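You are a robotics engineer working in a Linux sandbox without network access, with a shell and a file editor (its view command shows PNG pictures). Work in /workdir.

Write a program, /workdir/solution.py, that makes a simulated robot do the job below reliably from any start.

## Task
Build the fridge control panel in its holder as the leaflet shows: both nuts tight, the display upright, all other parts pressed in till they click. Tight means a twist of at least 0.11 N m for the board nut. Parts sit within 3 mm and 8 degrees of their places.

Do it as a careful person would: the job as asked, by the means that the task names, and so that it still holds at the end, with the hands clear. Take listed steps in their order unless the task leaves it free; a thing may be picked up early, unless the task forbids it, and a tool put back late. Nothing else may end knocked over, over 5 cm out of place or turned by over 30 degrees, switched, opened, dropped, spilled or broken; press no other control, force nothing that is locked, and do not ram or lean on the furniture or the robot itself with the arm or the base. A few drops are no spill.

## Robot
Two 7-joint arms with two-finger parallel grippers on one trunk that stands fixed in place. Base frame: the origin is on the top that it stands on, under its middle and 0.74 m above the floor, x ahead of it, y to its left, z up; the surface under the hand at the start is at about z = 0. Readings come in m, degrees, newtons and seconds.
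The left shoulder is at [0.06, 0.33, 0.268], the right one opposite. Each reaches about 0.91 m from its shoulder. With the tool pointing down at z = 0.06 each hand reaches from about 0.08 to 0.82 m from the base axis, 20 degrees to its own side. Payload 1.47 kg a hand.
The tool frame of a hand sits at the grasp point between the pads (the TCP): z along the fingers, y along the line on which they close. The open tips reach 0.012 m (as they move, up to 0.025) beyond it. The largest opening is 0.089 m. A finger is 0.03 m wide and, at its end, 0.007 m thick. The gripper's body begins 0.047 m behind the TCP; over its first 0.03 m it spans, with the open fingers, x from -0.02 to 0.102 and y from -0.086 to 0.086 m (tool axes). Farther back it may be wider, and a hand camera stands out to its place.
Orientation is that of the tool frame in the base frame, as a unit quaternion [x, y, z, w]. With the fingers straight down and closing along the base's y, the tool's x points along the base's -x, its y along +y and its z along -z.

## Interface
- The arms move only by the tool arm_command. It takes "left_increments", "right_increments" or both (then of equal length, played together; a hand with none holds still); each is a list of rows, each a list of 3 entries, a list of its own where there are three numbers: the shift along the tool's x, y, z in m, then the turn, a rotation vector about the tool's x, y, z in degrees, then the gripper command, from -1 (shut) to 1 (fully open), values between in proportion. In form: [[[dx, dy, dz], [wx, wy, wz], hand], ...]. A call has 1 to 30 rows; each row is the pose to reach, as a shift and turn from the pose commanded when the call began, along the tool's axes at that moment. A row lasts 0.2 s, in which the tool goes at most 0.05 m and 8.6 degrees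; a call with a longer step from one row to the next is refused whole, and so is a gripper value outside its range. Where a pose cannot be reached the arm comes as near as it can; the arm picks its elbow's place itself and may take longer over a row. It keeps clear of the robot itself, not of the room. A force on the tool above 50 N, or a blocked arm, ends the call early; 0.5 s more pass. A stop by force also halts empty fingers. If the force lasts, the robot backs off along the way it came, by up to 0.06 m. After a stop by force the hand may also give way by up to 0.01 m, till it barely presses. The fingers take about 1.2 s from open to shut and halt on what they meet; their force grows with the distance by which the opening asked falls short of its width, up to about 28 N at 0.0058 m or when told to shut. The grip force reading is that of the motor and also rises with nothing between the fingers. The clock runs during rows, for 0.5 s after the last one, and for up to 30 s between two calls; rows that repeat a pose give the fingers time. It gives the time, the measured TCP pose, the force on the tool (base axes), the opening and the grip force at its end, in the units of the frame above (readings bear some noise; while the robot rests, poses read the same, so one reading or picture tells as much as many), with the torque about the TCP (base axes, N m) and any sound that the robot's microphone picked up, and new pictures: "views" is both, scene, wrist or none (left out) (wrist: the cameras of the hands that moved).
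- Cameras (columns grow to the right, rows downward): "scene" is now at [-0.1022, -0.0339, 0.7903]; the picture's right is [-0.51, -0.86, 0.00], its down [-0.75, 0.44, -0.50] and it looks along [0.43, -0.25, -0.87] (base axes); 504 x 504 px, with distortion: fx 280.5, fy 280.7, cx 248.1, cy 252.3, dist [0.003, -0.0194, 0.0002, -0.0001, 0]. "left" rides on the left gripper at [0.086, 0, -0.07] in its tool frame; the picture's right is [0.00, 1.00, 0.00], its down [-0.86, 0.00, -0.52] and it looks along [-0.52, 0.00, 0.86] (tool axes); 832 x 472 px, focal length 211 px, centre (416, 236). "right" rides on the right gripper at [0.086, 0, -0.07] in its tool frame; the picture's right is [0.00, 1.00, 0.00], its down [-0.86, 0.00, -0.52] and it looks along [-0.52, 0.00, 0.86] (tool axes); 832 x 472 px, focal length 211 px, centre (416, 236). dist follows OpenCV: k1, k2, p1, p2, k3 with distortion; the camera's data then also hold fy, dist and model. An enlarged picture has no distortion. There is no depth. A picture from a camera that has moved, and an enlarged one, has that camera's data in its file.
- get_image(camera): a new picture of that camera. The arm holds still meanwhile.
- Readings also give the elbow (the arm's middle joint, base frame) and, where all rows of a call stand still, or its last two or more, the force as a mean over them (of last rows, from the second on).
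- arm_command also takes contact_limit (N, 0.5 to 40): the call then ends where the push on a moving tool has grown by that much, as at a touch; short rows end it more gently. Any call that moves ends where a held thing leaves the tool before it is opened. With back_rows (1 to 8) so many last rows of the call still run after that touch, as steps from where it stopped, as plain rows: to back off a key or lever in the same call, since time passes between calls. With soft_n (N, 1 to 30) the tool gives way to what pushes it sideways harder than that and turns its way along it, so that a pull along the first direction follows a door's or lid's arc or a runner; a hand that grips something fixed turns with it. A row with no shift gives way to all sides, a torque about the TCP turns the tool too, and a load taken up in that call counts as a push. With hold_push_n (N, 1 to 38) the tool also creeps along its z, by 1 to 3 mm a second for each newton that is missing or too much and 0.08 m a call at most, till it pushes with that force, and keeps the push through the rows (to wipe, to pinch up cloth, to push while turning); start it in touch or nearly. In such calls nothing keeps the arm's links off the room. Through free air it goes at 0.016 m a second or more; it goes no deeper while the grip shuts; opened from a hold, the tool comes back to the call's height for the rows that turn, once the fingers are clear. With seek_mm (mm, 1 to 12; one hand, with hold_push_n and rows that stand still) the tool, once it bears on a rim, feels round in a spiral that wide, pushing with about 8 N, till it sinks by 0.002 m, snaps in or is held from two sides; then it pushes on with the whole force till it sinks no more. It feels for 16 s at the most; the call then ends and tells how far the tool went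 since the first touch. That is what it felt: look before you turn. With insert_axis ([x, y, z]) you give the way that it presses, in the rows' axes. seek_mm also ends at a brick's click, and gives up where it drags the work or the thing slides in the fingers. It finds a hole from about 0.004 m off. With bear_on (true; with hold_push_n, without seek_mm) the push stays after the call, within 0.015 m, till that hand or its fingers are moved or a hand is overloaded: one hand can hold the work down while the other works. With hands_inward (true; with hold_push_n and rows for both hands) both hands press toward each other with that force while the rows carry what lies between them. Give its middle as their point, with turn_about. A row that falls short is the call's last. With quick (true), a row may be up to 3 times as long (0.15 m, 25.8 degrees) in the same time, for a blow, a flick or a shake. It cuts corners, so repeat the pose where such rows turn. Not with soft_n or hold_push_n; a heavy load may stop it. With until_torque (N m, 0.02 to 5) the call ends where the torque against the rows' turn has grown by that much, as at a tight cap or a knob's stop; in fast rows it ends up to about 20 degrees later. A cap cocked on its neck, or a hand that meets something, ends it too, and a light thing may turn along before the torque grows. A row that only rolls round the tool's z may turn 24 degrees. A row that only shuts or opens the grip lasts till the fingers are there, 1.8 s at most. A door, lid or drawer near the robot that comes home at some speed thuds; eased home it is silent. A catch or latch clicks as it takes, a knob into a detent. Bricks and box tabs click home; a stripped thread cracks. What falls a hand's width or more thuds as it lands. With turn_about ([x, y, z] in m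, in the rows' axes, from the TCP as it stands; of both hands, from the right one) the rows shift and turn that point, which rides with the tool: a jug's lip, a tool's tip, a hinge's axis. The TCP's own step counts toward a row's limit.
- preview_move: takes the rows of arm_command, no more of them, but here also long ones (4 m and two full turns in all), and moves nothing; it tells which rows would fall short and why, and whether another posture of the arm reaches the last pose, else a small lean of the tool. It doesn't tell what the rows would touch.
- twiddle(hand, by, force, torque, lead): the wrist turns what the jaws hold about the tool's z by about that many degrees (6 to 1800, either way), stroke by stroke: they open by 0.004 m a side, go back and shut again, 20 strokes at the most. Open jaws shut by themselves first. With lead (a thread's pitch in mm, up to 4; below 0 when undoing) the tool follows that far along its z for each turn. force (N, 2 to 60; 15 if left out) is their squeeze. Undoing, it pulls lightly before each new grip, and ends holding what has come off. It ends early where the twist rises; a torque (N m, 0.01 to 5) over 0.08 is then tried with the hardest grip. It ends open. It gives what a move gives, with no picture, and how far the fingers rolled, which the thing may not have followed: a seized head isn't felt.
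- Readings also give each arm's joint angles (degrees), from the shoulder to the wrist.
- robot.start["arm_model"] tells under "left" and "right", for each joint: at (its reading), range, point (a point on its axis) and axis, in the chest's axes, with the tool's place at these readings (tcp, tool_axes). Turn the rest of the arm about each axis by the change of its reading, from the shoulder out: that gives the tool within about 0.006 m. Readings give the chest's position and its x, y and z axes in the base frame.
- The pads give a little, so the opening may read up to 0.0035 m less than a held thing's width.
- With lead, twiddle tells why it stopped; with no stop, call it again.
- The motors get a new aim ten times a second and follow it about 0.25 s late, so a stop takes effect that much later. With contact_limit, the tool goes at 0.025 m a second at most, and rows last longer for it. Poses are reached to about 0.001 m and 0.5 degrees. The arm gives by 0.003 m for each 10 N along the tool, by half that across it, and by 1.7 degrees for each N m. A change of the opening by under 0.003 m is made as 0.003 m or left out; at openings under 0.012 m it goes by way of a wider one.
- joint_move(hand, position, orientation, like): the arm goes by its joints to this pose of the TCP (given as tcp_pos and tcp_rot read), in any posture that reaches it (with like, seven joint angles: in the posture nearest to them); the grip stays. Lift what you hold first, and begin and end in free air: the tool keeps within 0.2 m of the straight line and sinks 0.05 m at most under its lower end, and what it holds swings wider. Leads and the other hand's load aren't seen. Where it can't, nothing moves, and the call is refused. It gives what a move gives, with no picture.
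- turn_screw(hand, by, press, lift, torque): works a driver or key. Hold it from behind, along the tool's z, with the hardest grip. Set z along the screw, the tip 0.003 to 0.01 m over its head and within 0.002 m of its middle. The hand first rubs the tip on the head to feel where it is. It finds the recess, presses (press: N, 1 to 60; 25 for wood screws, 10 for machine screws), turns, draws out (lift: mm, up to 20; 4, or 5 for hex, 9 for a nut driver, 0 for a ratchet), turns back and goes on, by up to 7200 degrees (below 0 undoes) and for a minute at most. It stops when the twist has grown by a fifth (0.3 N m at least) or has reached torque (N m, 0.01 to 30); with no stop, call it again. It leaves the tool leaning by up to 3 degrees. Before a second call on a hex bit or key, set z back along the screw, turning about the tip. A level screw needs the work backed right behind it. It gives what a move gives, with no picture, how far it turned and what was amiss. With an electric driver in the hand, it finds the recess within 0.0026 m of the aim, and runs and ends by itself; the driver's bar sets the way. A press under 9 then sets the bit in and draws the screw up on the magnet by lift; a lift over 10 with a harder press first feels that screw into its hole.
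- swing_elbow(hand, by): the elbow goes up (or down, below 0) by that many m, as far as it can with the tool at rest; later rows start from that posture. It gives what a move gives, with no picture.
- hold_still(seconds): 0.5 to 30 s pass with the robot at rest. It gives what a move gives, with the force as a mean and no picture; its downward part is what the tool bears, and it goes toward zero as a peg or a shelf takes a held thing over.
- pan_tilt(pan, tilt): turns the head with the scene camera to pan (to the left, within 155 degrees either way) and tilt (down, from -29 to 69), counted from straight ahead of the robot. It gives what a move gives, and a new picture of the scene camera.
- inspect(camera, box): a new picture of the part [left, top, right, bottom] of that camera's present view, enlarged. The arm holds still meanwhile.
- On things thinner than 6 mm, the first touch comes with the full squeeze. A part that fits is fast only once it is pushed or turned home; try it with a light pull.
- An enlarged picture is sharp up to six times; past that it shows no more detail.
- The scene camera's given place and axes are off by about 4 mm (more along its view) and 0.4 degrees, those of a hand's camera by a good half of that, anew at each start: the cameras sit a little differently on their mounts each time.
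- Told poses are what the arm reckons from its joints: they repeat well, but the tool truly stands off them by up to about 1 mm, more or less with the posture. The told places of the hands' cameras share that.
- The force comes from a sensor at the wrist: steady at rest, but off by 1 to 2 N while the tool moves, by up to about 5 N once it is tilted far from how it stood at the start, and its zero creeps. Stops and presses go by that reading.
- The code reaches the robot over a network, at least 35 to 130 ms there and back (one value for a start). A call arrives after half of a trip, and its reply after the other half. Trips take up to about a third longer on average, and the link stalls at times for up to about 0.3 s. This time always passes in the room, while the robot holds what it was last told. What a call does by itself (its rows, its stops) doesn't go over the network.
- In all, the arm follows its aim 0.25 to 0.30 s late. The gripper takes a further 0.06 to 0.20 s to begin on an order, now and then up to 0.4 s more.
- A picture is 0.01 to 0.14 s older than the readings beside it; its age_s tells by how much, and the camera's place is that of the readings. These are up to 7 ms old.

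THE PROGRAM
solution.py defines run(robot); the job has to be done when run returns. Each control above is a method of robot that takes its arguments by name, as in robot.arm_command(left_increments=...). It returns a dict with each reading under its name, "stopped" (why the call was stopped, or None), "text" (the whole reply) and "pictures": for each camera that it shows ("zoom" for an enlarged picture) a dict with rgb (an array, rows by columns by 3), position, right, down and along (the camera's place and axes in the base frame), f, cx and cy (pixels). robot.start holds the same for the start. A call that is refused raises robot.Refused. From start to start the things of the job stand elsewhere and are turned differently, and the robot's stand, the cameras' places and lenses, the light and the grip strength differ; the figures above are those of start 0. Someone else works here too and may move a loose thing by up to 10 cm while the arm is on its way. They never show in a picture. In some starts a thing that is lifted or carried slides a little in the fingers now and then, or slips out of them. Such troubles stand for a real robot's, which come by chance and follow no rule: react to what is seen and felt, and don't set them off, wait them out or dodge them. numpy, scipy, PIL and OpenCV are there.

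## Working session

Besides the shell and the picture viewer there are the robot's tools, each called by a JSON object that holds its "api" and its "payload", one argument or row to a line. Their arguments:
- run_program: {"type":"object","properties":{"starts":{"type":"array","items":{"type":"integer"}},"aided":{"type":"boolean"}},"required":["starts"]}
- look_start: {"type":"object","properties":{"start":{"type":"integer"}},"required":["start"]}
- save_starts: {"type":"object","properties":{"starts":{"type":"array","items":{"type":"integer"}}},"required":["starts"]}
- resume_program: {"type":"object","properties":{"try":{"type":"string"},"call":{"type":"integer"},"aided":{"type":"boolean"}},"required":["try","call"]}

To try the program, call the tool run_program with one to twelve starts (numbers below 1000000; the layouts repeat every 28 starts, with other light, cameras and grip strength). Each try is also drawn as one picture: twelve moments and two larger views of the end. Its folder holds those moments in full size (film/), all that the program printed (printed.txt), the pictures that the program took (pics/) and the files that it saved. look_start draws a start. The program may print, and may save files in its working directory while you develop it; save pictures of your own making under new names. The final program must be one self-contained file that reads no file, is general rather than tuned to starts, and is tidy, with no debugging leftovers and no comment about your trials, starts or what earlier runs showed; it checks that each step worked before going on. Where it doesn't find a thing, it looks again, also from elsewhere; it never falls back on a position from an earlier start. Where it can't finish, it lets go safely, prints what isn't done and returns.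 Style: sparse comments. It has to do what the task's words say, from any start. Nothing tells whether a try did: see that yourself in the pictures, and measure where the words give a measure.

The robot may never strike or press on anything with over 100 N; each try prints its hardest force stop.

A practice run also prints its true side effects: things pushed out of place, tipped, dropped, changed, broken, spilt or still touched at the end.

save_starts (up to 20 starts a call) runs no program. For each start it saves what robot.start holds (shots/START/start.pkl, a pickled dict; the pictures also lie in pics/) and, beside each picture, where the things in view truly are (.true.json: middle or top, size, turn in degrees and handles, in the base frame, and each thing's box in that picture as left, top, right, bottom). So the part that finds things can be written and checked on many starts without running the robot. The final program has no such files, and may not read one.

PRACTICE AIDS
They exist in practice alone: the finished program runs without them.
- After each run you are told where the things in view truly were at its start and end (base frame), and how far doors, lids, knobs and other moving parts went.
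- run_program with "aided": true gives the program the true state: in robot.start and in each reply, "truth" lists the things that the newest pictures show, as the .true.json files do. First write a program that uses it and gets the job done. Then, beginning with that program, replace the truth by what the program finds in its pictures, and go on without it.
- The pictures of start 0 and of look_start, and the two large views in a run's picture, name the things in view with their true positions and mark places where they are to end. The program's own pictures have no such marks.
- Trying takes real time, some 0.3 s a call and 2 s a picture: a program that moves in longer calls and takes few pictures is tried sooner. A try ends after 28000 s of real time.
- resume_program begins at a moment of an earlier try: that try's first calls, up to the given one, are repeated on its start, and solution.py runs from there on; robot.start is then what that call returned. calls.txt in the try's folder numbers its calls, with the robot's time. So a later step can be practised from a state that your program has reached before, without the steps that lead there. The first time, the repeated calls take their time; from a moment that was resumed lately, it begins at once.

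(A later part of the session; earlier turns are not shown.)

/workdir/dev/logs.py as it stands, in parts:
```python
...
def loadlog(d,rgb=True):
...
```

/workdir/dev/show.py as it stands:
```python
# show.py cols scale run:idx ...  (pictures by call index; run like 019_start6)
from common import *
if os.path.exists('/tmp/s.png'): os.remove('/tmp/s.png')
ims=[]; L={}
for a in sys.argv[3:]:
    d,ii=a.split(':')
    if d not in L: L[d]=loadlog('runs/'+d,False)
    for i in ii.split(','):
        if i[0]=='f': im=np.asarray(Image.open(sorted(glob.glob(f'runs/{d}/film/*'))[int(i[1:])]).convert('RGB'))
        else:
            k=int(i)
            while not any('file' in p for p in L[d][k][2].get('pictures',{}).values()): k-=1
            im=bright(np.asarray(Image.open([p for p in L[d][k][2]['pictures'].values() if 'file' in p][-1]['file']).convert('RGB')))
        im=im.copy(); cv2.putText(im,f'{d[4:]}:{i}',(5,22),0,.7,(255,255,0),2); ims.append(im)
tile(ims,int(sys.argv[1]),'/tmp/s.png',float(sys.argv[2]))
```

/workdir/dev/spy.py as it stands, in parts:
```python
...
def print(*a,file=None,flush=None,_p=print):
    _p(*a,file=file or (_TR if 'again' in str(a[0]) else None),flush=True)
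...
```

```bash
cd /workdir && cat > dev/around.sh <<'E'
#!/bin/bash
# around.sh run pattern before after [nth]
n=$(grep -n "$2" /workdir/runs/$1/trace.txt | sed -n "${5:-1}p" | cut -d: -f1); sed -n "$((n-$3)),$((n+$4))p" /workdir/runs/$1/trace.txt | sed -E 's/ +/ /g; s/ r\[-?0\. -?0\. -?0\.\]//; s/ TRUE err/ e/; s/ m0.60//; s/ tilt0.0//; s/ t[0-9]+ / /; s/fit (measure_)?//; s/\[ /[/g' | cut -c1-150
E
chmod +x dev/around.sh; dev/around.sh 030_start92 "take == display" 2 75 | grep -v "put_down\|RAISE"; echo; dev/around.sh 030_start84 "does not get to" 4 2;  dev/around.sh 030_start91 "has met some" 5 1
```

```text
 541 best sight display s0.98 m1.00 n196 d[1.4 -1.2 0. ] e[0.5 -0.6 0. ] yaw-0.5 tilt0 z[0.0, 0.018]
 543 sink -0.1 of 18 F[0.2 -0.3 -0.1]
 545 take == display right g0,0,13 o24.0 lean0 q[-48. -37. -9. 172. -7. 45. -140.]
 548 hold display s0.77 n171 d[2.4 0.4 0. ] e[0.5 -1.6 3.2] yaw-0.1 tilt0 z[0.061, 0.079]
 548 aim board s0.88 n169 d[-0.6 0.2 0. ] r[0. 0. -0.] e[-0.4 0.4 0. ] yaw-0.2 tilt0 z[0.026, 0.052]
 551 hold display s0.73 n172 d[3.6 -0. 0. ] r[-0. -0. -0.1] e[0.5 -5.4 3.4] yaw-0.4 tilt0 z[0.034, 0.052]
 551 aim board s0.87 n153 d[0.3 0. 0. ] r[0. 0. -0.] e[-0.4 0.1 0. ] yaw-0.2 tilt0 z[0.026, 0.052]
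 555 sink 10.0 of 10 F[0.1 -0.3 0.2]
 558 hold display s0.75 n172 d[-1.2 0. 0. ] r[0. 0. 0.1] e[0.3 -4.4 3.2] yaw-0.2 tilt0 z[0.034, 0.052]
 558 aim board s0.89 n156 d[-0.1 -0.1 0. ] e[-0.5 0.3 0. ] yaw-0.2 tilt0 z[0.026, 0.052]
 561 sink 9.2 of 10 F[0. -0.3 0.5]
 565 hold display s0.78 n172 d[0.3 -0. 0. ] e[0.6 -4.6 4.1] yaw-0.2 tilt0 z[0.034, 0.053]
 565 aim board s0.88 n154 d[-0. 0.1 0. ] e[-0.4 0.3 0. ] yaw-0.2 tilt0 z[0.026, 0.052]
 568 sink 10.0 of 10 F[-0.1 -0.2 0. ]
 573 hold display s0.78 n172 d[-0. 0.1 0. ] r[0. 0. 0.3] e[0.2 -4.8 3.9] yaw-0.0 tilt0 z[0.034, 0.052]
 573 aim board s0.89 n150 d[0.1 0.1 0. ] r[0. 0. -0.] e[-0.2 0.2 0. ] yaw-0.2 tilt0 z[0.026, 0.052]
 579 sink 9.0 of 10 F[0.2 -0.2 0.2]
 585 hold display s0.78 n172 d[0.1 -0. 0. ] r[-0. -0. -0.2] e[0.5 -4.9 3.3] yaw0.4 tilt0 z[0.035, 0.053]
 585 aim board s0.88 n154 d[-0. -0.2 0. ] e[-0.5 0.2 0. ] yaw-0.2 tilt0 z[0.026, 0.052]
 589 sink 9.8 of 10 F[0.2 -0.1 0.2]
 593 hold display s0.77 n172 d[-0. 0. 0.] r[0. 0. 0.1] e[0.8 -4.9 3. ] yaw-0.0 tilt0 z[0.034, 0.053]
 593 aim board s0.88 n148 d[0.2 0.1 0. ] r[0. 0. -0.] e[-0.3 0. 0. ] yaw-0.2 tilt0 z[0.026, 0.052]
 599 sink 9.9 of 10 F[0.5 -0.3 -0.1]
Trying again: the display does not go into its place.
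 607 sink 20.2 of 26 F[0.4 -0.3 0.3]
 614 best sight display s0.98 m1.00 n196 d[2.9 3.4 0. ] e[-0.1 -1.6 0. ] yaw-0.3 tilt0 z[0.0, 0.018]
 616 sink 0.2 of 18 F[0.4 -0.3 0. ]
 618 take == display right g0,0,13 o24.0 lean0 q[-11. -11. -19. 152. -6. 38. -85.]
 621 hold display s0.72 n149 d[-0.4 0. 0. ] r[-0. -0. 0.2] e[-0.4 -0.7 1.5] yaw-0.1 tilt0 z[0.063, 0.081]
 621 aim board s0.92 n189 d[0.9 0.3 0. ] e[-0.1 -0.9 -0. ] yaw-0.2 tilt0 z[0.026, 0.052]
 623 hold display s0.83 n155 d[-0.6 0. 0. ] r[-0. -0. 0.1] e[-0.2 -0.2 1.1] yaw-0.1 tilt0 z[0.037, 0.055]
 623 aim board s0.87 n158 d[0.2 0. 0. ] r[0. 0. -0.] e[-0. -1. -0.] yaw-0.2 tilt0 z[0.026, 0.052]
 629 sink 9.6 of 10 F[0.3 0.1 0.2]
 632 hold display s0.75 n171 d[-1.2 0.3 0. ] r[-0. -0. 0.2] e[0.2 0.8 3.4] yaw0.0 tilt0 z[0.034, 0.053]
 632 aim board s0.89 n154 d[0.1 -0. 0. ] e[-0.1 -1.1 -0. ] yaw-0.2 tilt0 z[0.026, 0.052]
 637 sink 8.7 of 10 F[0.1 -0.3 0.6]
 643 hold display s0.70 n171 d[0. 0. 0.] r[0. -0. -0.] e[0.9 1.5 3.7] yaw-0.2 tilt1 z[0.035, 0.053]
 643 aim board s0.88 n163 d[-0.1 0. 0. ] r[0. 0. -0.] e[-0. -1. -0.] yaw-0.2 tilt0 z[0.026, 0.052]
 646 sink 10.0 of 10 F[0.2 -0.2 0.3]
 649 hold display s0.75 n171 d[-0. 0. 0.] e[0.9 1.8 3.8] yaw-0.2 tilt0 z[0.035, 0.053]
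 649 aim board s0.88 n162 d[0. 0.1 0. ] e[0. -1. -0.] yaw-0.2 tilt0 z[0.026, 0.052]
 655 sink 8.3 of 10 F[0.2 0. -0.3]
 661 hold display s0.76 n172 d[-3.1 0. 0. ] r[0. 0. -0.1] e[1. 4.7 3.4] yaw-0.3 tilt0 z[0.034, 0.053]
 661 aim board s0.88 n152 d[0.3 0.1 0. ] e[0.1 -1.4 -0. ] yaw-0.2 tilt0 z[0.026, 0.052]
 664 sink 9.5 of 10 F[0.4 -0.1 0. ]
 669 hold display s0.79 n172 d[0.4 0. 0. ] r[0. 0. -0.1] e[0.9 3.9 3.5] yaw-0.4 tilt1 z[0.035, 0.053]
 669 aim board s0.89 n170 d[-0.3 0.1 0. ] r[0. 0. -0.] e[0.2 -1.1 -0. ] yaw-0.2 tilt0 z[0.026, 0.052]
 673 sink 9.1 of 10 F[0.1 -0.2 0.1]
Trying again: the display does not go into its place.
 681 sink 19.9 of 26 F[0.1 -0.2 0.2]
 686 best sight display s0.98 m1.00 n196 d[-2. -3.9 0. ] e[0. -0.9 0. ] yaw-0.3 tilt0 z[0.0, 0.018]
 688 sink -0.7 of 18 F[0.2 -0.2 0. ]
 690 take == display right g0,0,13 o24.0 lean0 q[-10. -11. -21. 152. -7. 38. -85.]
 693 hold display s0.85 n150 d[0.3 -0.1 0. ] r[-0. 0. 0.1] e[-0.3 -0.3 0.1] yaw-0.2 tilt0 z[0.064, 0.082]
 693 aim board s0.92 n190 d[0. -0.2 0. ] e[-0. -1.2 -0. ] yaw-0.2 tilt0 z[0.026, 0.052]
 696 hold display s0.83 n150 d[0. 0. 0.] r[-0. -0. 0.1] e[0.5 -0.5 0.4] yaw-0.2 tilt1 z[0.038, 0.056]
 696 aim board s0.87 n154 d[0.2 0. 0. ] e[0. -1.4 -0. ] yaw-0.2 tilt0 z[0.026, 0.052]
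 700 sink 5.1 of 10 F[-0.1 0.1 0.5]
 703 hold display s0.84 n150 d[0. -0. 0.] r[0. 0. -0.1] e[0.7 -0.9 -0.1] yaw-0.3 tilt1 z[0.037, 0.056]
 703 aim board s0.87 n155 d[0.2 0.1 0. ] r[0. 0. -0.] e[0.2 -1.5 -0. ] yaw-0.2 tilt0 z[0.026, 0.052]
 706 sink 2.9 of 10 F[-0.2 0.1 0.4]
 709 push False ((9, 16),)
 718 sink 3.0 of 10 F[-0.1 -0.2 0.9]
 718 touch 1.0
 721 HEARD snap
 722 push True ((12, 20, 28, 37),)
 724 refine display s0.93 n143 d[-0.3 -0.8 0. ] e[-0.1 -1.4 0. ] yaw-0.3 tilt0 z[0.029, 0.047]
 728 plate pin/plate s0.90 n160 d[0. 0.5 1.4] 
 732 best sight cover s0.89 m0.97 n382 d[0.3 -1. 0. ] e[0.1 -1.1 0. ] yaw0.1 tilt0 z[0.0, 0.034]
 734 sink 0.1 of 18 F[-0.1 -0.3 -0.1]
 736 take == cover right g0,0,13 o55.9 lean0 q[3. -3. -4. 143. -0. 41. -89.]
 739 hold cover s0.78 n241 d[-0.9 -0. -0.7] r[0. 0. -0.] e[0.4 -0.1 0.4] yaw-0.1 tilt0 z[0.063, 0.097]
 741 hold cover s0.88 n242 d[0. -0. -0.] r[-0. 0.1 -0. ] e[0.4 0.1 -0.2] yaw-0.1 tilt0 z[0.034, 0.069]
 745 sink 1.3 of 18 F[-0.4 -0.3 0.5]

 637 HEARD snap
 638 push True ((9, 16),)
 641 refine orange cap s0.72 n68 d[0.3 -1.8 0. ] e[-0.3 -2.1 0. ] yaw0.0 tilt0 z[0.046, 0.062]
 645 best sight blue cap s0.94 n68 d[-0.3 0.2 0. ] e[-0.1 0.3 0. ] yaw0.0 tilt0 z[0.0, 0.016]
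 649 RAISE take Trouble the right hand does not get to its place
Trying again: the right hand does not get to its place.
 655 best sight blue cap s0.92 n68 d[0.3 -0.9 0. ] e[0.2 -0.6 0. ] yaw0.0 tilt0 z[0.0, 0.016]
Trying again: the board is not where it was seen.
 82 fell_home False
 97 search board [211.9 -203.3 11.8] e[-2.2 -0.3 0.7] yaw0.3 tilt33 z[0.0, 0.045]
 103 plate pin/plate s0.72 n378 d[-1. -0.9 0.2] r[0. 0. -0.] 
 107 best sight board s0.90 m0.91 n523 d[3. 0.6 1.6] tilt35.3 e[0.4 0.4 2. ] yaw0.1 tilt33 z[0.0, 0.045]
 108 RAISE take Trouble the right hand has met something
Trying again: the right hand has met something.
```

```bash
cd /workdir && python dev/show.py 2 0.9 030_start98:665,682,676,f7 && cat src/25_space.py && cat > dev/q1.py <<'E'
from rp import *
L=loadlog('runs/030_start98',False)
for k in list(range(662,669))+list(range(679,686)):
    n,kw,r=L[k]
    if 'right_tcp_pos' in r:
        side='left' if 'left_increments' in kw or kw.get('hand')=='left' else 'right'
        R=Rotation.from_quat(r[side+'_tcp_rot']).as_matrix()
        print('  ',k,side,n[:5],np.round(np.array(r[side+'_tcp_pos'])*1e3,1),'z',R[:,2].round(2),'y',R[:,1].round(2),round(r[side+'_opening']*1e3,1),r[side+'_contact_force'],r['stopped'])
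E
python dev/q1.py
```

```text
@dataclass
class Block:
    """A box to keep clear of."""
    pose: Pose
    half: np.ndarray

    @staticmethod
    def between(low, high, frame=Pose()):
        return Block(frame @ Pose(np.add(low, high) / 2), np.subtract(high, low) / 2)

    def balls(self, radius):
        counts = np.ceil(self.half / radius).astype(int)
        axes = [np.linspace(-1, 1, n + (n > 1)) * max(h - radius, 0) for h, n in zip(self.half, counts)]
        centres = self.pose(list(itertools.product(*axes)))
        return np.c_[centres, np.full(len(centres), radius)]


def block_gaps(balls, blocks):
    """For each ball, its gap to the nearest block."""
    flat = balls.reshape(-1, 4)
    low, high = flat[:, :3].min(0), flat[:, :3].max(0)
    gaps = np.full(len(flat), 0.2)
    for block in blocks:
        extent = np.abs(block.pose.R) @ block.half + 0.12
        if (block.pose.p + extent > low).all() and (block.pose.p - extent < high).all():
            beyond = np.abs((flat[:, :3] - block.pose.p) @ block.pose.R) - block.half
            outside = np.maximum(beyond, 0)
            distance = np.sqrt(np.einsum('ij,ij->i', outside, outside))
            inside = distance == 0
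            distance[inside] = beyond[inside].max(1)
            gaps = np.minimum(gaps, distance - flat[:, 3])
    return gaps.reshape(balls.shape[:-1])


def ball_gaps(a, b):
    products = a[..., :3] @ np.swapaxes(b[..., :3], -1, -2)
    squares = (a[..., :3] ** 2).sum(-1)[..., None] + (b[..., :3] ** 2).sum(-1)[..., None, :] - 2 * products
    return (np.sqrt(np.maximum(squares, 0)) - a[..., 3:] - b[..., None, :, 3]).min((-1, -2))


class Space:
    """The free space of one arm with a given hand opening and load."""
    WEIGHTS = np.array([1, 1, 0.8, 0.8, 0.5, 0.5, 0.2])

    def __init__(self, chain, room, things, other, opening, load=None, air=0.0):
        self.chain, self.room, self.things, self.other, self.air = chain, room, things, other, air
        self.hand = hand_balls(opening) if load is None else np.vstack([hand_balls(opening), load])
        self.barred = []  # postures on ways that the robot has refused, and how far to keep from them
        self.margin = np.where(np.arange(len(self.hand)) < BODY, 0.006, 0.0025)

    def hand_at(self, position, rotation):
        centres = np.einsum('kij,nj->kni', rotation, self.hand[:, :3]) + position[:, None]
        return np.concatenate([centres, np.broadcast_to(self.hand[:, 3:], (*centres.shape[:2], 1))], 2)

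    def hand_clearance(self, position, rotation):
        hand = self.hand_at(position, rotation)
        return (block_gaps(hand, self.room + self.things) - self.margin).min(1) - self.air

    def arm_clearance(self, q):
        arm, hand, link = self.chain.balls(q), self.hand_at(*self.chain.tcp(q)), self.chain.link
        body = hand[:, :BODY]
        return np.min([block_gaps(arm[:, link >= 2], self.room).min(1) - 0.014 - 0.008 * np.minimum(q[:, 2] ** 2, 3),
                       ball_gaps(np.concatenate([arm, body], 1), self.other) - 0.022,
                       ball_gaps(hand, self.other) - 0.004 - self.air,
                       ball_gaps(hand, arm[:, link <= 3]) - 0.004 - self.air,
                       ball_gaps(body, arm[:, link <= 3]) - 0.022,
                       ball_gaps(hand, FEET) - 0.004,
                       ball_gaps(body, FEET) - 0.02,
                       ball_gaps(arm[:, link >= 5], arm[:, link <= 2]) - 0.022,
                       ball_gaps(arm[:, link == 4], arm[:, link <= 1]) - 0.008,
                       ball_gaps(body, arm[:, link == 4]) - 0.008], 0)

    def clearance(self, q):
        gaps = [0.1 * (self.distance(q, posture) - radius) for posture, radius in self.barred]
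        return np.min([self.arm_clearance(q), self.hand_clearance(*self.chain.tcp(q)), *gaps], 0)

    def strain(self, q):
        """How awkward postures are: near things, near joint limits, or with the elbow far out."""
        slack = np.minimum(q - self.chain.limits[0], self.chain.limits[1] - q)
        return ((np.maximum(0.03 - self.arm_clearance(q), 0) / 0.02) ** 2
                + (np.maximum(0.3 - slack, 0) ** 2).sum(1) * 6 + 0.1 * np.sin(q[:, 4]) ** 2 + 0.08 * q[:, 2] ** 2)

    def eased(self, q, position, rotation, steps=(0.12,)):
        """Postures for the tool poses near q, with the elbow swung to where it has more room."""
        q, miss, free = self.chain.reach(q, position, rotation)
        for step in steps:
            tries = np.clip(q + np.array([0, step, -step])[:, None, None] * free, *self.chain.limits).reshape(-1, 7)
            tries, miss, free = self.chain.reach(tries, np.tile(position, (3, 1)), np.tile(rotation, (3, 1, 1)), 2)
            best = (self.strain(tries) + 2000 * miss).reshape(3, -1).argmin(0) * len(q) + np.arange(len(q))
            q, miss, free = tries[best], miss[best], free[best]
        return q, miss < 0.3 * MM

    def postures(self, poses, near):
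        """Sound postures for the tool poses, and the index of the pose that each one reaches."""
        chain, none = self.chain, (np.zeros((0, 7)), np.zeros(0, int))
        position, rotation = np.array([pose.p for pose in poses]), np.array([pose.R for pose in poses])
        index = np.flatnonzero(self.hand_clearance(position, rotation) > 0) if poses else []
        if not len(index):
            return none
        seeds = [(out, lean, -out, 2.3, roll, pitch, 0)
                 for out, lean in ((0, 0), (-1, 0.4), (1, 0.4), (-1, -0.5), (1, -0.5))
                 for roll, pitch in ((0, 0.7), (2.6, -0.5), (-2.6, -0.5))]
        q, index = np.tile(np.vstack([seeds, near]), (len(index), 1)), np.repeat(index, len(seeds) + 1)
        position, rotation = position[index], rotation[index]
        offset = position - chain.shoulder
        q[:, 0] += np.arctan2(offset[:, 1], offset[:, 0]) * chain.axes[0, 2]
        q[len(seeds)::len(seeds) + 1] = near
        for rounds in (0, 3, 3):
            q = chain.reach(q, position, rotation, rounds)[0]
            left = chain.tcp(q)[1].transpose(0, 2, 1) @ rotation
            roll = np.arctan2(left[:, 1, 0] - left[:, 0, 1], left[:, 0, 0] + left[:, 1, 1])
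            q[:, 6] = np.clip(wrap(q[:, 6] + roll * np.sign(chain.axes[6] @ chain.tool.R[:, 2])), *chain.limits[:, 6])
        q, miss, _ = chain.reach(q, position, rotation, 6)
        near_enough = miss < 0.01
        if not near_enough.any():
            return none
        q, reached = self.eased(q[near_enough], position[near_enough], rotation[near_enough], (0.3, 0.3, 0.15))
        sound = reached & (self.clearance(q) > 0)
        return q[sound], index[near_enough][sound]

    def can_roll(self, q, angle):
        """Whether the wrist can roll both ways by an angle."""
        free = np.abs(q[:, 6]) + angle < self.chain.limits[1, 6]
        for share in (-1, -0.6, 0.6, 1):
            free &= self.clearance(q + np.eye(7)[6] * angle * share) > 0
        return free

    def approaches(self, poses, height, near, roll=0.0):
        """Postures from which the hand can sink by height onto tool poses, their strain, and the poses' indices."""
        q, index = self.postures(poses, near)
        if not len(q):
            return q, np.zeros(0), index
        strain, sound = self.strain(q), self.can_roll(q, roll)
        position, rotation = self.chain.tcp(q)
        for share in (1 / 3, 2 / 3, 1):
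            before = q
            q, miss, _ = self.chain.reach(q, position + retreat(position, rotation) * height * share, rotation)
            sound &= (miss < 0.3 * MM) & (self.clearance(q) > 0) & (np.abs(q - before)[:, :3].max(1) < 2.5 * height)
        return q[sound], np.maximum(strain, self.strain(q))[sound], index[sound]

    def distance(self, a, b):
        return np.linalg.norm((a - b) * self.WEIGHTS, axis=-1)

    def passable(self, a, b, least=0.0):
        count = int(self.distance(a, b) / 0.025) + 2
        q = a + np.linspace(0, 1, count + 1)[1:, None] * (b - a)
        return all(self.clearance(part).min() >= least for part in (q[::-6], q))

    def waypoints(self, start, goal):
        """Postures with the hand on and above the straight line between two postures."""
        share, rise = (v.reshape(-1, 1) for v in np.meshgrid(np.linspace(0, 1, 5), (0, 0.02, 0.06, 0.14)))
        ends = self.chain.tcp(np.array([start, goal]))[0]
        q = start + share * (goal - start)
        q, reached = self.eased(q, ends[0] + share * (ends[1] - ends[0]) + rise * EZ, self.chain.tcp(q)[1], (0.2, 0.1))
        return q[reached & (self.clearance(q) > 0)]

    def route(self, start, goal, generator):
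        """Postures from start to goal with free straight joint moves between them, or None."""
        least = min(0.0, self.clearance(np.array([start, goal])).min() - 0.5 * MM)
        if self.passable(start, goal, least):
            return [goal]
        nodes = np.vstack([start, goal, self.waypoints(start, goal)])
        blocked, free = {(0, 1)}, set()
        for scatter in (0, 0.1, 0.2, 0.35, 0.5, 0.8):
            share = np.clip(generator.uniform(-0.2, 1.2, (200, 1)), 0, 1)
            fresh = start + share * (goal - start) + generator.normal(0, scatter, (200, 7))
            fresh = np.clip(fresh, *self.chain.limits)
            nodes = np.vstack([nodes, fresh[self.clearance(fresh) > 0.008][:60 if scatter else 0]])
            lengths = self.distance(nodes[:, None], nodes) + 0.15
            for _ in range(40):
                for i, j in blocked:
                    lengths[i, j] = lengths[j, i] = 0
                before = dijkstra(lengths ** 1.3, indices=1, return_predecessors=True)[1]
                if before[0] < 0:
                    break
                path = [0]
                while path[-1] != 1:
                    path.append(before[path[-1]])
                for edge in zip(path, path[1:]):
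                    if edge not in free and not self.passable(*nodes[list(edge)], least if min(edge) < 2 else 0.0):
                        blocked.add(edge)
                        break
                    free.add(edge)
                else:
                    return list(nodes[path[1:]])
        return None
   662 right joint [ 215.2 -197.1  103.5] z [-0.42 -0.47 -0.78] y [ 0.05  0.84 -0.54] 28.5 [0.1, 1.3, 0.1] None
   663 right joint [ 158.  -193.9   91.7] z [-0.38 -0.72 -0.58] y [-0.61  0.66 -0.43] 28.5 [0.3, 2.5, 0.2] None
   664 right joint [ 113.8 -180.5  102. ] z [-0.22 -0.84 -0.49] y [-0.97  0.26 -0.  ] 28.5 [0.1, 3.0, 0.5] None
   666 right arm_c [ 101.9 -229.2   46.1] z [-0.23 -0.84 -0.48] y [-0.97  0.26  0.  ] 28.5 [-0.2, 2.6, 0.2] None
   667 right arm_c [ 100.1 -237.3   37. ] z [-0.23 -0.84 -0.49] y [-0.97  0.26  0.  ] 28.5 [0.0, 3.1, 0.3] None
   668 right arm_c [ 115.1 -178.7  105.5] z [-0.23 -0.84 -0.49] y [-0.97  0.26  0.  ] 28.5 [-0.3, 3.0, 0.7] None
   679 right joint [ 285.2 -254.6  214.9] z [-0.55 -0.38 -0.74] y [ 0.48 -0.87  0.1 ] 28.5 [0.4, 0.4, 0.3] None
   680 right joint [ 211.6 -201.   143.6] z [-0.48 -0.67 -0.57] y [ 0.41  0.4  -0.82] 28.5 [-0.1, 1.7, 0.6] None
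   681 right joint [ 112.7 -179.7  102.2] z [-0.23 -0.84 -0.49] y [-0.97  0.26  0.01] 28.5 [-0.1, 3.1, 0.6] None
   683 right arm_c [ 102.7 -228.9   46. ] z [-0.22 -0.85 -0.48] y [-0.97  0.26 -0.  ] 28.5 [-0.4, 3.4, 0.9] None
   684 right arm_c [ 100.9 -238.    35.8] z [-0.22 -0.85 -0.48] y [-0.97  0.26 -0.01] 28.5 [0.0, 3.0, 1.2] None
   685 right arm_c [ 116.6 -178.   106.1] z [-0.22 -0.85 -0.49] y [-0.97  0.26 -0.01] 28.5 [-0.2, 3.1, 1.1] None
```

View /tmp/s.png

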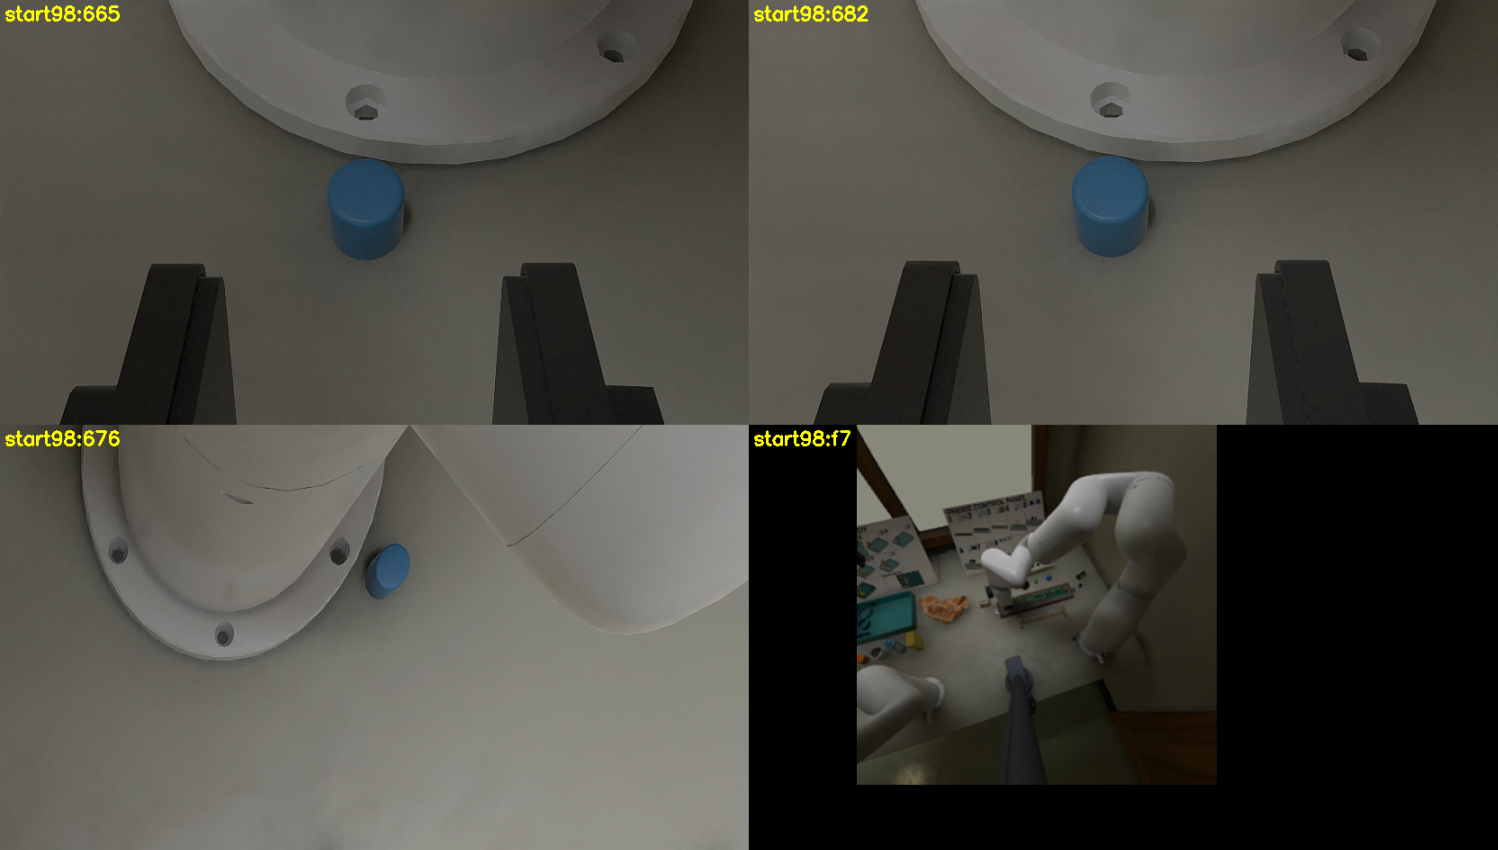

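```bash
cd /workdir && cat > dev/q1.py <<'E'
from rp import *
L=loadlog('runs/030_start98',False)
for k in (667,684): print(L[k][2]['text'].split('\n')[:3], L[k][2]['right_joint angles'])
for k,(n,kw,r) in enumerate(L):
    if k>690 and 'text' in r and n=='arm_command' and ('short' in r['text'] or 'meet' in r['text']): print(k,[l[:200] for l in r['text'].split('\n') if 'short' in l or 'meet' in l],r['right_tcp_pos'],r['left_tcp_pos'])
L=loadlog('runs/030_start84',False)
for k in (646,649): print(L[k][2]['text'].split('\n')[:3], L[k][2]['right_joint angles'],L[k][2]['right_tcp_pos'])
E
python dev/q1.py; cat src/20_kinematics.py; cat dev/sc3.py | head -40
```

```text
['time: 1073.0', 'left_tcp_pos: [0.3302, 0.3295, 0.4195]', 'left_tcp_rot: [-0.001, 1.0, 0.0, 0.001]'] [7.1, 30.6, 58.2, 150.8, -23.4, 80.5, -158.6]
['time: 1134.7', 'left_tcp_pos: [0.3301, 0.3296, 0.4196]', 'left_tcp_rot: [-0.001, 1.0, 0.0, 0.001]'] [7.8, 30.8, 57.6, 150.7, -23.7, 80.3, -158.0]
750 ["right hand out of reach, approached as far as the arm can: row 6 (row 6: the arm would meet the robot's body; short by 0.005 m and 0.0 degrees)"] [0.0999, -0.2369, 0.0363] [0.3299, 0.3301, 0.4196]
898 ["right hand out of reach, approached as far as the arm can: row 6 (row 6: the arm would meet the robot's body; short by 0.005 m and 0.0 degrees)"] [0.1005, -0.2371, 0.0373] [0.3299, 0.3301, 0.4195]
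['time: 1035.6', 'left_tcp_pos: [0.3304, 0.3286, 0.4197]', 'left_tcp_rot: [0.0, 1.0, -0.001, 0.002]'] [44.9, -19.3, 1.4, 170.5, 0.9, 63.8, 0.4] [0.1328, -0.2525, 0.0535]
['time: 1038.0', 'left_tcp_pos: [0.3304, 0.3286, 0.4197]', 'left_tcp_rot: [0.0, 1.0, -0.001, 0.002]'] [44.9, -19.3, 1.4, 170.5, 0.9, 63.8, 0.4] [0.1328, -0.2524, 0.0535]


# ---------------------------------------------------------------- the arms' reach and their clearance

ARM_BALLS = np.array([  # link, centre from the shoulder with all joints at zero, radius
    (0, 0, 0, -.262, .063), (0, 0, 0, -.23, .06), (0, 0, 0, -.185, .056), (0, 0, 0, -.13, .052), (1, 0, 0, -.07, .052), (1, 0, 0, 0, .058),
    (1, 0, .04, 0, .055), (2, 0, .09, 0, .052), (2, 0, .1, .06, .042), (2, 0, .09, .12, .048), (2, 0, .04, .125, .052),
    (2, 0, 0, .135, .055), (2, 0, 0, .185, .048), (3, 0, 0, .235, .048), (3, 0, 0, .293, .05),
    (3, .0525, 0, .293, .053), (3, .0525, -.04, .293, .05), (4, .0525, -.068, .293, .052), (4, .02, -.072, .345, .046),
    (4, -.025, -.068, .4, .052), (4, -.025, -.035, .405, .05), (4, -.025, 0, .405, .053), (4, -.025, 0, .46, .043),
    (5, -.025, 0, .51, .043), (5, -.025, -.02, .555, .043), (5, -.025, -.05, .595, .037), (5, -.025, -.05, .6355, .045),
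    (6, -.025, 0, .6355, .045), (6, -.065, 0, .6355, .046), (6, -.101, 0, .635, .046), (6, -.101, 0, .67, .043)])
HAND_BALLS = np.array([  # in the tool frame
    (0, 0, -.17, .052), (0, 0, -.13, .042), (0, .018, -.095, .036), (0, -.018, -.095, .036), (0, .027, -.065, .024),
    (0, -.027, -.065, .024), (0, 0, -.065, .024), (-.043, 0, -.099, .027), (.091, 0, -.082, .021), (.06, 0, -.102, .012)])
BODY = len(HAND_BALLS) + 6
FEET = np.array([(.07, .33, .062, .066), (.07, -.33, .062, .066)])  # the room that the robot keeps round the arms' feet


def tip_depth(opening):
    """How far the finger tips reach beyond the TCP."""
    return np.sqrt(0.055 ** 2 - ((opening - 0.018) / 2) ** 2) - 0.0299


def hand_balls(opening):
    """The hand's body, which makes up the first BODY balls, and its fingers."""
    knuckle = [(0, .011, -.046, .013), (0, .022, -.057, .013), (0, .03, -.068, .013)]
    finger = [(x, .0035, -z, .0035) for x in (-.0115, -.0033, .005, .0132) for z in (.0035, .009)]
    finger += [(x, .0055, -z, .0055) for x in (-.0095, .001, .0112) for z in (.016, .024, .032)]
    parts = [np.array(part) + [0, opening / 2, tip_depth(opening), 0] for part in (knuckle, finger)]
    return np.vstack([HAND_BALLS] + [part * [1, side, 1, 1] for part in parts for side in (1, -1)])


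def retreat(position, rotation):
    """The way back from tool poses for each unit of height: straight up, but along the fingers by the foot of an arm."""
    near = np.linalg.norm(position[..., None, :2] - FEET[:, :2], axis=-1).min(-1, keepdims=True) < 0.13
    return EZ - near * rotation[..., 2] * [1, 1, 0]


def tool_down(yaw, lean=(0, 0)):
    """Fingers down and closing along the heading yaw + 90 degrees; the camera lies toward yaw.

    lean: by how much the wrist leans toward the base's x and y, in radians.
    """
    return turn([-lean[1], lean[0], 0]) @ turn(EZ * yaw) @ np.diag([1.0, -1, -1])


class Chain:
    """Kinematics of one arm, for many postures at once."""

    def __init__(self, start, side):
        model = start['arm_model'][side]
        chest = Pose(start['chest position'], np.array(start['chest axes']).T)
        self.points, self.axes = chest(model['point']), unit(np.array(model['axis']) @ chest.R.T)
        self.tool = chest @ Pose(model['tcp'], Rotation.from_matrix(np.array(model['tool_axes']).T).as_matrix())
        self.limits = np.radians(model['range']).T + [[0.04], [-0.04]]
        self.limits[1, 3] += 0.03
        self.zero = np.radians(model['at'])
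        R, p = (v[0] for v in self.links(np.zeros((1, 7))))
        self.shoulder = self.points[1]
        self.link = ARM_BALLS[:, 0].astype(int)
        self.centres = np.einsum('nji,nj->ni', R[self.link], self.shoulder + ARM_BALLS[:, 1:4] - p[self.link])

    def links(self, q):
        turns = turn(((q - self.zero)[..., None] * self.axes).reshape(-1, 3)).reshape(len(q), 7, 3, 3)
        R, p = np.empty((len(q), 8, 3, 3)), np.zeros((len(q), 8, 3))
        R[:, 0] = np.eye(3)
        for j, point in enumerate(self.points):
            R[:, j + 1] = R[:, j] @ turns[:, j]
            p[:, j + 1] = p[:, j] + R[:, j] @ point - R[:, j + 1] @ point
        return R, p

    def tcp(self, q):
        R, p = self.links(q)
        return R[:, 7] @ self.tool.p + p[:, 7], R[:, 7] @ self.tool.R

    def balls(self, q):
        R, p = self.links(q)
        centres = np.einsum('knij,nj->kni', R[:, self.link], self.centres) + p[:, self.link]
        return np.concatenate([centres, np.broadcast_to(ARM_BALLS[:, 4:], (len(q), len(self.link), 1))], 2)

    def reach(self, q, position, rotation, rounds=4):
        """Postures near q for the tool poses, what they miss by, and the way in which the elbow is free."""
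        for count in range(rounds + 1):
            R, p = self.links(q)
            tcp = R[:, 7] @ self.tool.p + p[:, 7]
            miss = np.c_[position - tcp, 0.3 * turn_vector(rotation @ (R[:, 7] @ self.tool.R).transpose(0, 2, 1))]
            axes = np.einsum('knij,nj->kni', R[:, :7], self.axes)
            points = np.einsum('knij,nj->kni', R[:, :7], self.points) + p[:, :7]
            rates = np.concatenate([np.cross(axes, tcp[:, None] - points), 0.3 * axes], 2)
            if count == rounds:
                return q, np.linalg.norm(miss, axis=1), np.linalg.svd(rates)[0][:, :, 6]
            step = (rates @ np.linalg.solve(rates.transpose(0, 2, 1) @ rates + 2e-5 * np.eye(6), miss[..., None]))[..., 0]
            q = np.clip(q + step * 0.5 / np.maximum(np.abs(step).max(1, keepdims=True), 0.5), *self.limits)
from sc import *
D=pickle.load(open('/tmp/pvq.pkl','rb')); st=pickle.load(open('shots/24/start.pkl','rb')); ch=Chain(st,'right')
res=[]
for fl,o,qa,qb in D:
    pa,pb=parts(ch,qa,o),parts(ch,qb,o)
    if pb[0]>40 or np.delete(pb,[0]).min()<32: continue
    out=[]
    for q in (qa,qb):
        T=Pose(*(v[0] for v in ch.tcp(q[None])))
        hb=hand_balls(o)[len(HAND_BALLS):]; P=T(hb[:,:3]); r=np.linalg.norm((P-ch.shoulder)[:,:2],axis=1)-hb[:,3]; k=r.argmin()
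        out.append((r[k]*1e3,P[k,2]*1e3,k%23,np.degrees(np.arctan2(*(P[k]-ch.shoulder)[1::-1]))))
    res.append((out[1][1],o*1e3,out[0][0],out[1][0],out[1][2],out[1][3],180-np.degrees(T.tilt)))
for r in sorted(res): print('z%.0f o%.0f ok%.0f no%.0f ball%d az%.0f t%.0f'%r,end=' | ')
```

```bash
cd /workdir && sed -n 60,323p src/10_fit.py
```

```text
            corner = (side + before) * (1 - side @ before)
            edges = [(np.r_[a, high], np.r_[b, high], EZ, side + EZ), (np.r_[a, low], np.r_[a, high], before, corner),
                     (np.r_[a, low], np.r_[b, low], -EZ, side - EZ)]
            for start, end, face, outward in edges[:2 + foot]:
                self.line(start - bevel * outward, end - bevel * outward, -side - face, colour, (side, face),
                          not (creases and face is EZ), tag)
        return self.solid(polygon, low, high, bevel)

    def socket(self, inner, outer, low, high, tag=0):
        """A pale rim."""
        self.patch(outer, high, ANY, tag).patch(inner, high, -BRIGHT, tag)
        step = max(1, len(inner) // 8)
        for k in range(0, len(inner), step):
            self.solid(np.array([inner[k - step], outer[k - step], outer[k], inner[k]]), low, high)
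        return self

    def add(self, other, pose=Pose()):
        for row in other.rows:
            vectors = row[:18].reshape(6, 3) @ pose.R.T
            self.rows.append(np.r_[vectors[0] + pose.p, *vectors[1:3], row[9:12], *vectors[4:], row[18:]])
        self.solids += [(normals @ pose.R.T, offsets + normals @ pose.R.T @ pose.p) for normals, offsets in other.solids]
        return self

    def done(self):
        rows = np.array(self.rows)
        self.points, self.tangents, self.inward, self.colour, self.face_a, self.face_b = np.split(rows[:, :18], 6, 1)
        self.outline, self.tag = rows[:, 18] > 0, rows[:, 19].astype(int)
        return self

    def hides(self, eye, points, slack=0.6 * MM):
        hidden = np.zeros(len(points), bool)
        rays = points - eye
        end = 1 - slack / np.linalg.norm(rays, axis=1)
        for normals, offsets in self.solids:
            rate = rays @ normals.T
            rate[np.abs(rate) < 1e-12] = 1e-12
            at = (offsets - 0.15 * MM - normals @ eye) / rate
            enter = np.where(rate < 0, at, 0).max(1)
            leave = np.where(rate > 0, at, 1).min(1)
            hidden |= enter < np.minimum(leave, end)
        return hidden

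    def seen_from(self, eye):
        """Indices of the edge points in sight, and their colours."""
        rays = eye - self.points
        a, b = (rays * self.face_a).sum(1) > 0, (rays * self.face_b).sum(1) > 0
        index = np.flatnonzero((a != b) | (a & b & ~self.outline))
        index = index[~self.hides(eye, self.points[index])]
        crease = (a & b & (self.face_a != self.face_b).any(1))[index]
        return index, np.where(crease[:, None], 0, self.colour[index])


class Balls:
    """Balls that hide what lies behind them."""

    def __init__(self, balls):
        self.balls = balls

    def hides(self, eye, points):
        length = np.linalg.norm(points - eye, axis=1)
        rays, hidden = (points - eye) / length[:, None], np.zeros(len(points), bool)
        for centre, radius in zip(self.balls[:, :3] - eye, self.balls[:, 3]):
            along = rays @ centre
            hidden |= (centre @ centre - along ** 2 < radius ** 2) & (along > 0) & (along < length)
        return hidden


def camera_pose(picture):
    axes = np.c_[picture['right'], picture['down'], picture['along']]
    return Pose(picture['position'], Rotation.from_matrix(axes).as_matrix())


class View:
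    """A picture with the corrected pose of its camera, and the shapes that hide parts of it."""

    def __init__(self, picture, mount=np.zeros(6), tint=np.ones(3), tool=None, screens=()):
        self.told = camera_pose(picture)
        self.camera = self.mounted(mount)
        self.f = picture['f']
        self.centre = np.array([picture['cx'], picture['cy']]) - 0.5
        self.tool, self.screens = tool, list(screens)
        self.rgb = picture['rgb']
        self.size = np.array(self.rgb.shape[1::-1])
        self.image = cv2.GaussianBlur((self.rgb / tint).astype(np.float32), (0, 0), 0.8)

    def mounted(self, mount):
        return self.told @ Pose().nudged(mount[:6])

    def behind(self, screens):
        view = copy.copy(self)
        view.screens = self.screens + list(screens)
        return view

    def project(self, points, camera=None):
        camera = camera or self.camera
        local = (np.asarray(points) - camera.p) @ camera.R
        return self.centre + self.f * local[..., :2] / np.maximum(local[..., 2:], 1e-4)

    def shows(self, points, border=3):
        points = np.asarray(points)
        pixels = self.project(points)
        seen = ((pixels > border) & (pixels < self.size - border)).all(-1)
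        for shape, pose in self.screens:
            back = pose.inv()
            seen[seen] = ~shape.hides(back(self.camera.p), back(points[seen]))
        return seen

    def sample(self, pixels):
        flat = np.asarray(pixels, np.float32).reshape(len(pixels), -1, 2)
        values = cv2.remap(self.image, flat, None, cv2.INTER_LINEAR, borderMode=cv2.BORDER_REPLICATE)
        return values.reshape(*np.shape(pixels)[:-1], 3)


def grey_tint(pixels):
    """The colour cast, from pixels of which most are grey."""
    shares = (pixels + 1) / (pixels + 1).mean(1, keepdims=True)
    tint = np.median(shares, 0)
    for width in (0.1, 0.05, 0.03):
        weight = np.exp(-((shares - tint) ** 2).sum(1) / width ** 2) + 1e-12
        tint = weight @ shares / weight.sum()
    return tint


class Sighting:
    """The edge points of one shape in one view, and the picture's contrast across each of them."""

    def __init__(self, view, shape, place, x, reach):
        self.view, self.place = view, place
        pose, camera = place(x, view)
        index, colour = shape.seen_from(pose.inv()(camera.p))
        keep = view.shows(pose(shape.points[index]))
        self.index, colour = index[keep], colour[keep]
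        self.points, self.tag = shape.points[self.index], shape.tag[self.index]
        self.origin = self.pixels(x)
        along = unit(view.project(pose(self.points + 0.2 * MM * shape.tangents[self.index]), camera) - self.origin + 1e-9)
        inward = view.project(pose(self.points + 0.2 * MM * shape.inward[self.index]), camera) - self.origin
        self.normal = along[:, ::-1] * [1, -1]
        self.normal *= np.where((self.normal * inward).sum(1) < 0, -1, 1)[:, None]
        self.pixel = np.maximum((pose(self.points) - camera.p) @ camera.R[:, 2], 0.02) / view.f
        self.steps = int(np.clip(reach / self.pixel.min(), 2, 90)) + 3 if len(self.index) else 3
        self.contrast = np.zeros((len(self.index), 2 * self.steps - 1))
        if len(self.index):
            self.contrast = self.profile(along, colour, shape.spacing * MM)

    def profile(self, along, colour, spacing):
        across = np.arange(-self.steps, self.steps + 1)[:, None, None] * self.normal[:, None, None]
        width = np.clip(0.4 * spacing / self.pixel, 0.7, 4)[:, None] * np.linspace(-1, 1, 5)
        spots = self.origin[:, None, None] + across + (width[..., None] * along[:, None])[:, None]
        values = self.view.sample(spots).mean(2)
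        level = cv2.blur(values.mean(2), (9, 1))[:, 1:-1] + 25
        slope = (values[:, 2:] - values[:, :-2]) / level[..., None]
        signed = (slope * colour[:, None]).sum(2)
        return np.where(colour.any(1)[:, None], np.maximum(signed, 0), np.sqrt((slope ** 2).mean(2)))

    def pixels(self, x):
        pose, camera = self.place(x, self.view)
        return self.view.project(pose(self.points), camera)

    def offsets(self, x):
        return ((self.pixels(x) - self.origin) * self.normal).sum(1)

    def slopes(self, x):
        here = self.offsets(x)
        return np.array([self.offsets(x + step) - here for step in np.eye(len(x)) * 1e-5]).T / 1e-5

    def support(self, offsets, blur):
        votes = self.contrast / (self.contrast + 0.06)
        votes = cv2.GaussianBlur(votes.astype(np.float32), (0, 1), blur, sigmaY=1e-3)
        column = np.clip(np.rint(offsets).astype(int) + self.steps - 1, 0, votes.shape[1] - 1)
        return votes[np.arange(len(votes)), column].sum(-1)

    def peaks(self, reach):
        """Offset of the nearest clear edge from each point, and a weight for it."""
        at = np.arange(self.contrast.shape[1]) - self.steps + 1
        c = self.contrast
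        top = np.pad((c[:, 1:-1] >= c[:, :-2]) & (c[:, 1:-1] > c[:, 2:]), ((0, 0), (1, 1)))
        width = np.maximum(reach / self.pixel, 1.5)[:, None]
        best = np.clip((top * c * np.exp(-(at / width) ** 2)).argmax(1), 1, len(at) - 2)
        rows = np.arange(len(c))
        left, middle, right = c[rows, best - 1], c[rows, best], c[rows, best + 1]
        shift = np.clip(0.5 * (left - right) / np.minimum(left - 2 * middle + right, -1e-6), -0.5, 0.5)
        return at[best] + shift, top[rows, best] * middle ** 2 / (middle ** 2 + 0.04 ** 2)


@dataclass
class Fit:
    x: np.ndarray
    score: float
    count: int
    sightings: list
    hits: list

    def share(self, tag):
        """How well the edges with a tag fit; middling if they are out of sight."""
        hits = np.concatenate([hit[s.tag == tag] for s, hit in zip(self.sightings, self.hits)] + [[]])
        return hits.mean() if len(hits) else 0.6


def fit_edges(items, x, spread, search=None, reach=(1.2 * MM, 0.7 * MM, 0.5 * MM)):
    """Fits parameters x so that shapes lie on the edges of pictures.

    items: (view, shape, place), where place(x, view) gives the poses of shape and camera.
    spread: how far each parameter may be off. search: (span, step) of each, for a first grid search.
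    """
    prior = np.array(x, float)
    x = prior.copy()

    def sight(far):
        return [s for s in (Sighting(*item, x, far) for item in items) if len(s.index)]

    if search is not None:
        axes = [np.linspace(-span, span, 2 * int(round(span / step)) + 1) for span, step in search]
        grid = np.array(list(itertools.product(*axes)))
        votes = np.zeros(len(grid))
        for probe, item in ((Sighting(*item, x, 0), item) for item in items):
            if len(probe.index):
                slopes = probe.slopes(x)
                far = (np.abs(slopes) @ [span for span, _ in search] * probe.pixel).max()
                blur = max(0.35 * np.median(np.abs(slopes) @ [step * (span > 0) for span, step in search]), 0.6)
                sighting = Sighting(*item, x, far)
                for part in np.array_split(np.arange(len(grid)), len(grid) // 1500 + 1):
                    votes[part] += sighting.support(grid[part] @ slopes.T, blur)
        x = x + grid[np.argmax(votes * (1 - 0.02 * ((grid / spread) ** 2).mean(1)))]
    sightings, hits = [], []
    for far in reach:
        sightings = sight(far)
        if not sightings:
            return Fit(x, 0.0, 0, [], [])
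        found, strength = (np.concatenate(v) for v in zip(*(s.peaks(far) for s in sightings)))
        pixel = np.concatenate([s.pixel for s in sightings])
        noise = np.maximum(0.3 * far / pixel, 0.6)
        slopes = np.vstack([s.slopes(x) for s in sightings])
        step = np.zeros(len(x))
        for _ in range(6):
            miss = found - slopes @ step
            weight = 0.3 * strength / (noise ** 2 + miss ** 2) * noise ** 2 / (noise ** 2 + 0.25 * miss ** 2)
            normal = slopes.T @ (weight[:, None] * slopes) + np.diag(1 / np.square(spread))
            step = np.linalg.solve(normal, slopes.T @ (weight * found) + (prior - x) / np.square(spread))
        x = x + step
        hit = strength * (np.abs(found - slopes @ step) < np.maximum(0.45 * MM / pixel, 1.2))
        hits = np.split(hit, np.cumsum([len(s.index) for s in sightings])[:-1])
    return Fit(x, float(hit.mean()), len(hit), sightings, hits)


FLAT = (0, 1, 5)
LEVEL = (0, 1, 2, 5)
FREE = (0, 1, 2, 3, 4, 5)


def fit_pose(views, shape, pose, free=FLAT, spread=(0.01, 0.01, 0.2), search=None, frame=None, **more):
    """Fits a pose, which moves along and about the free axes of a frame (the base, if none)."""
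    frame = frame or Pose()
    local = frame.inv() @ pose

    def posed(x):
        step = np.zeros(6)
        step[list(free)] = x
        return frame @ local.nudged(step)

    items = [(view, shape, lambda x, view: (posed(x), view.camera)) for view in views]
    fit = fit_edges(items, np.zeros(len(free)), np.array(spread), search, **more)
    return posed(fit.x), fit
```

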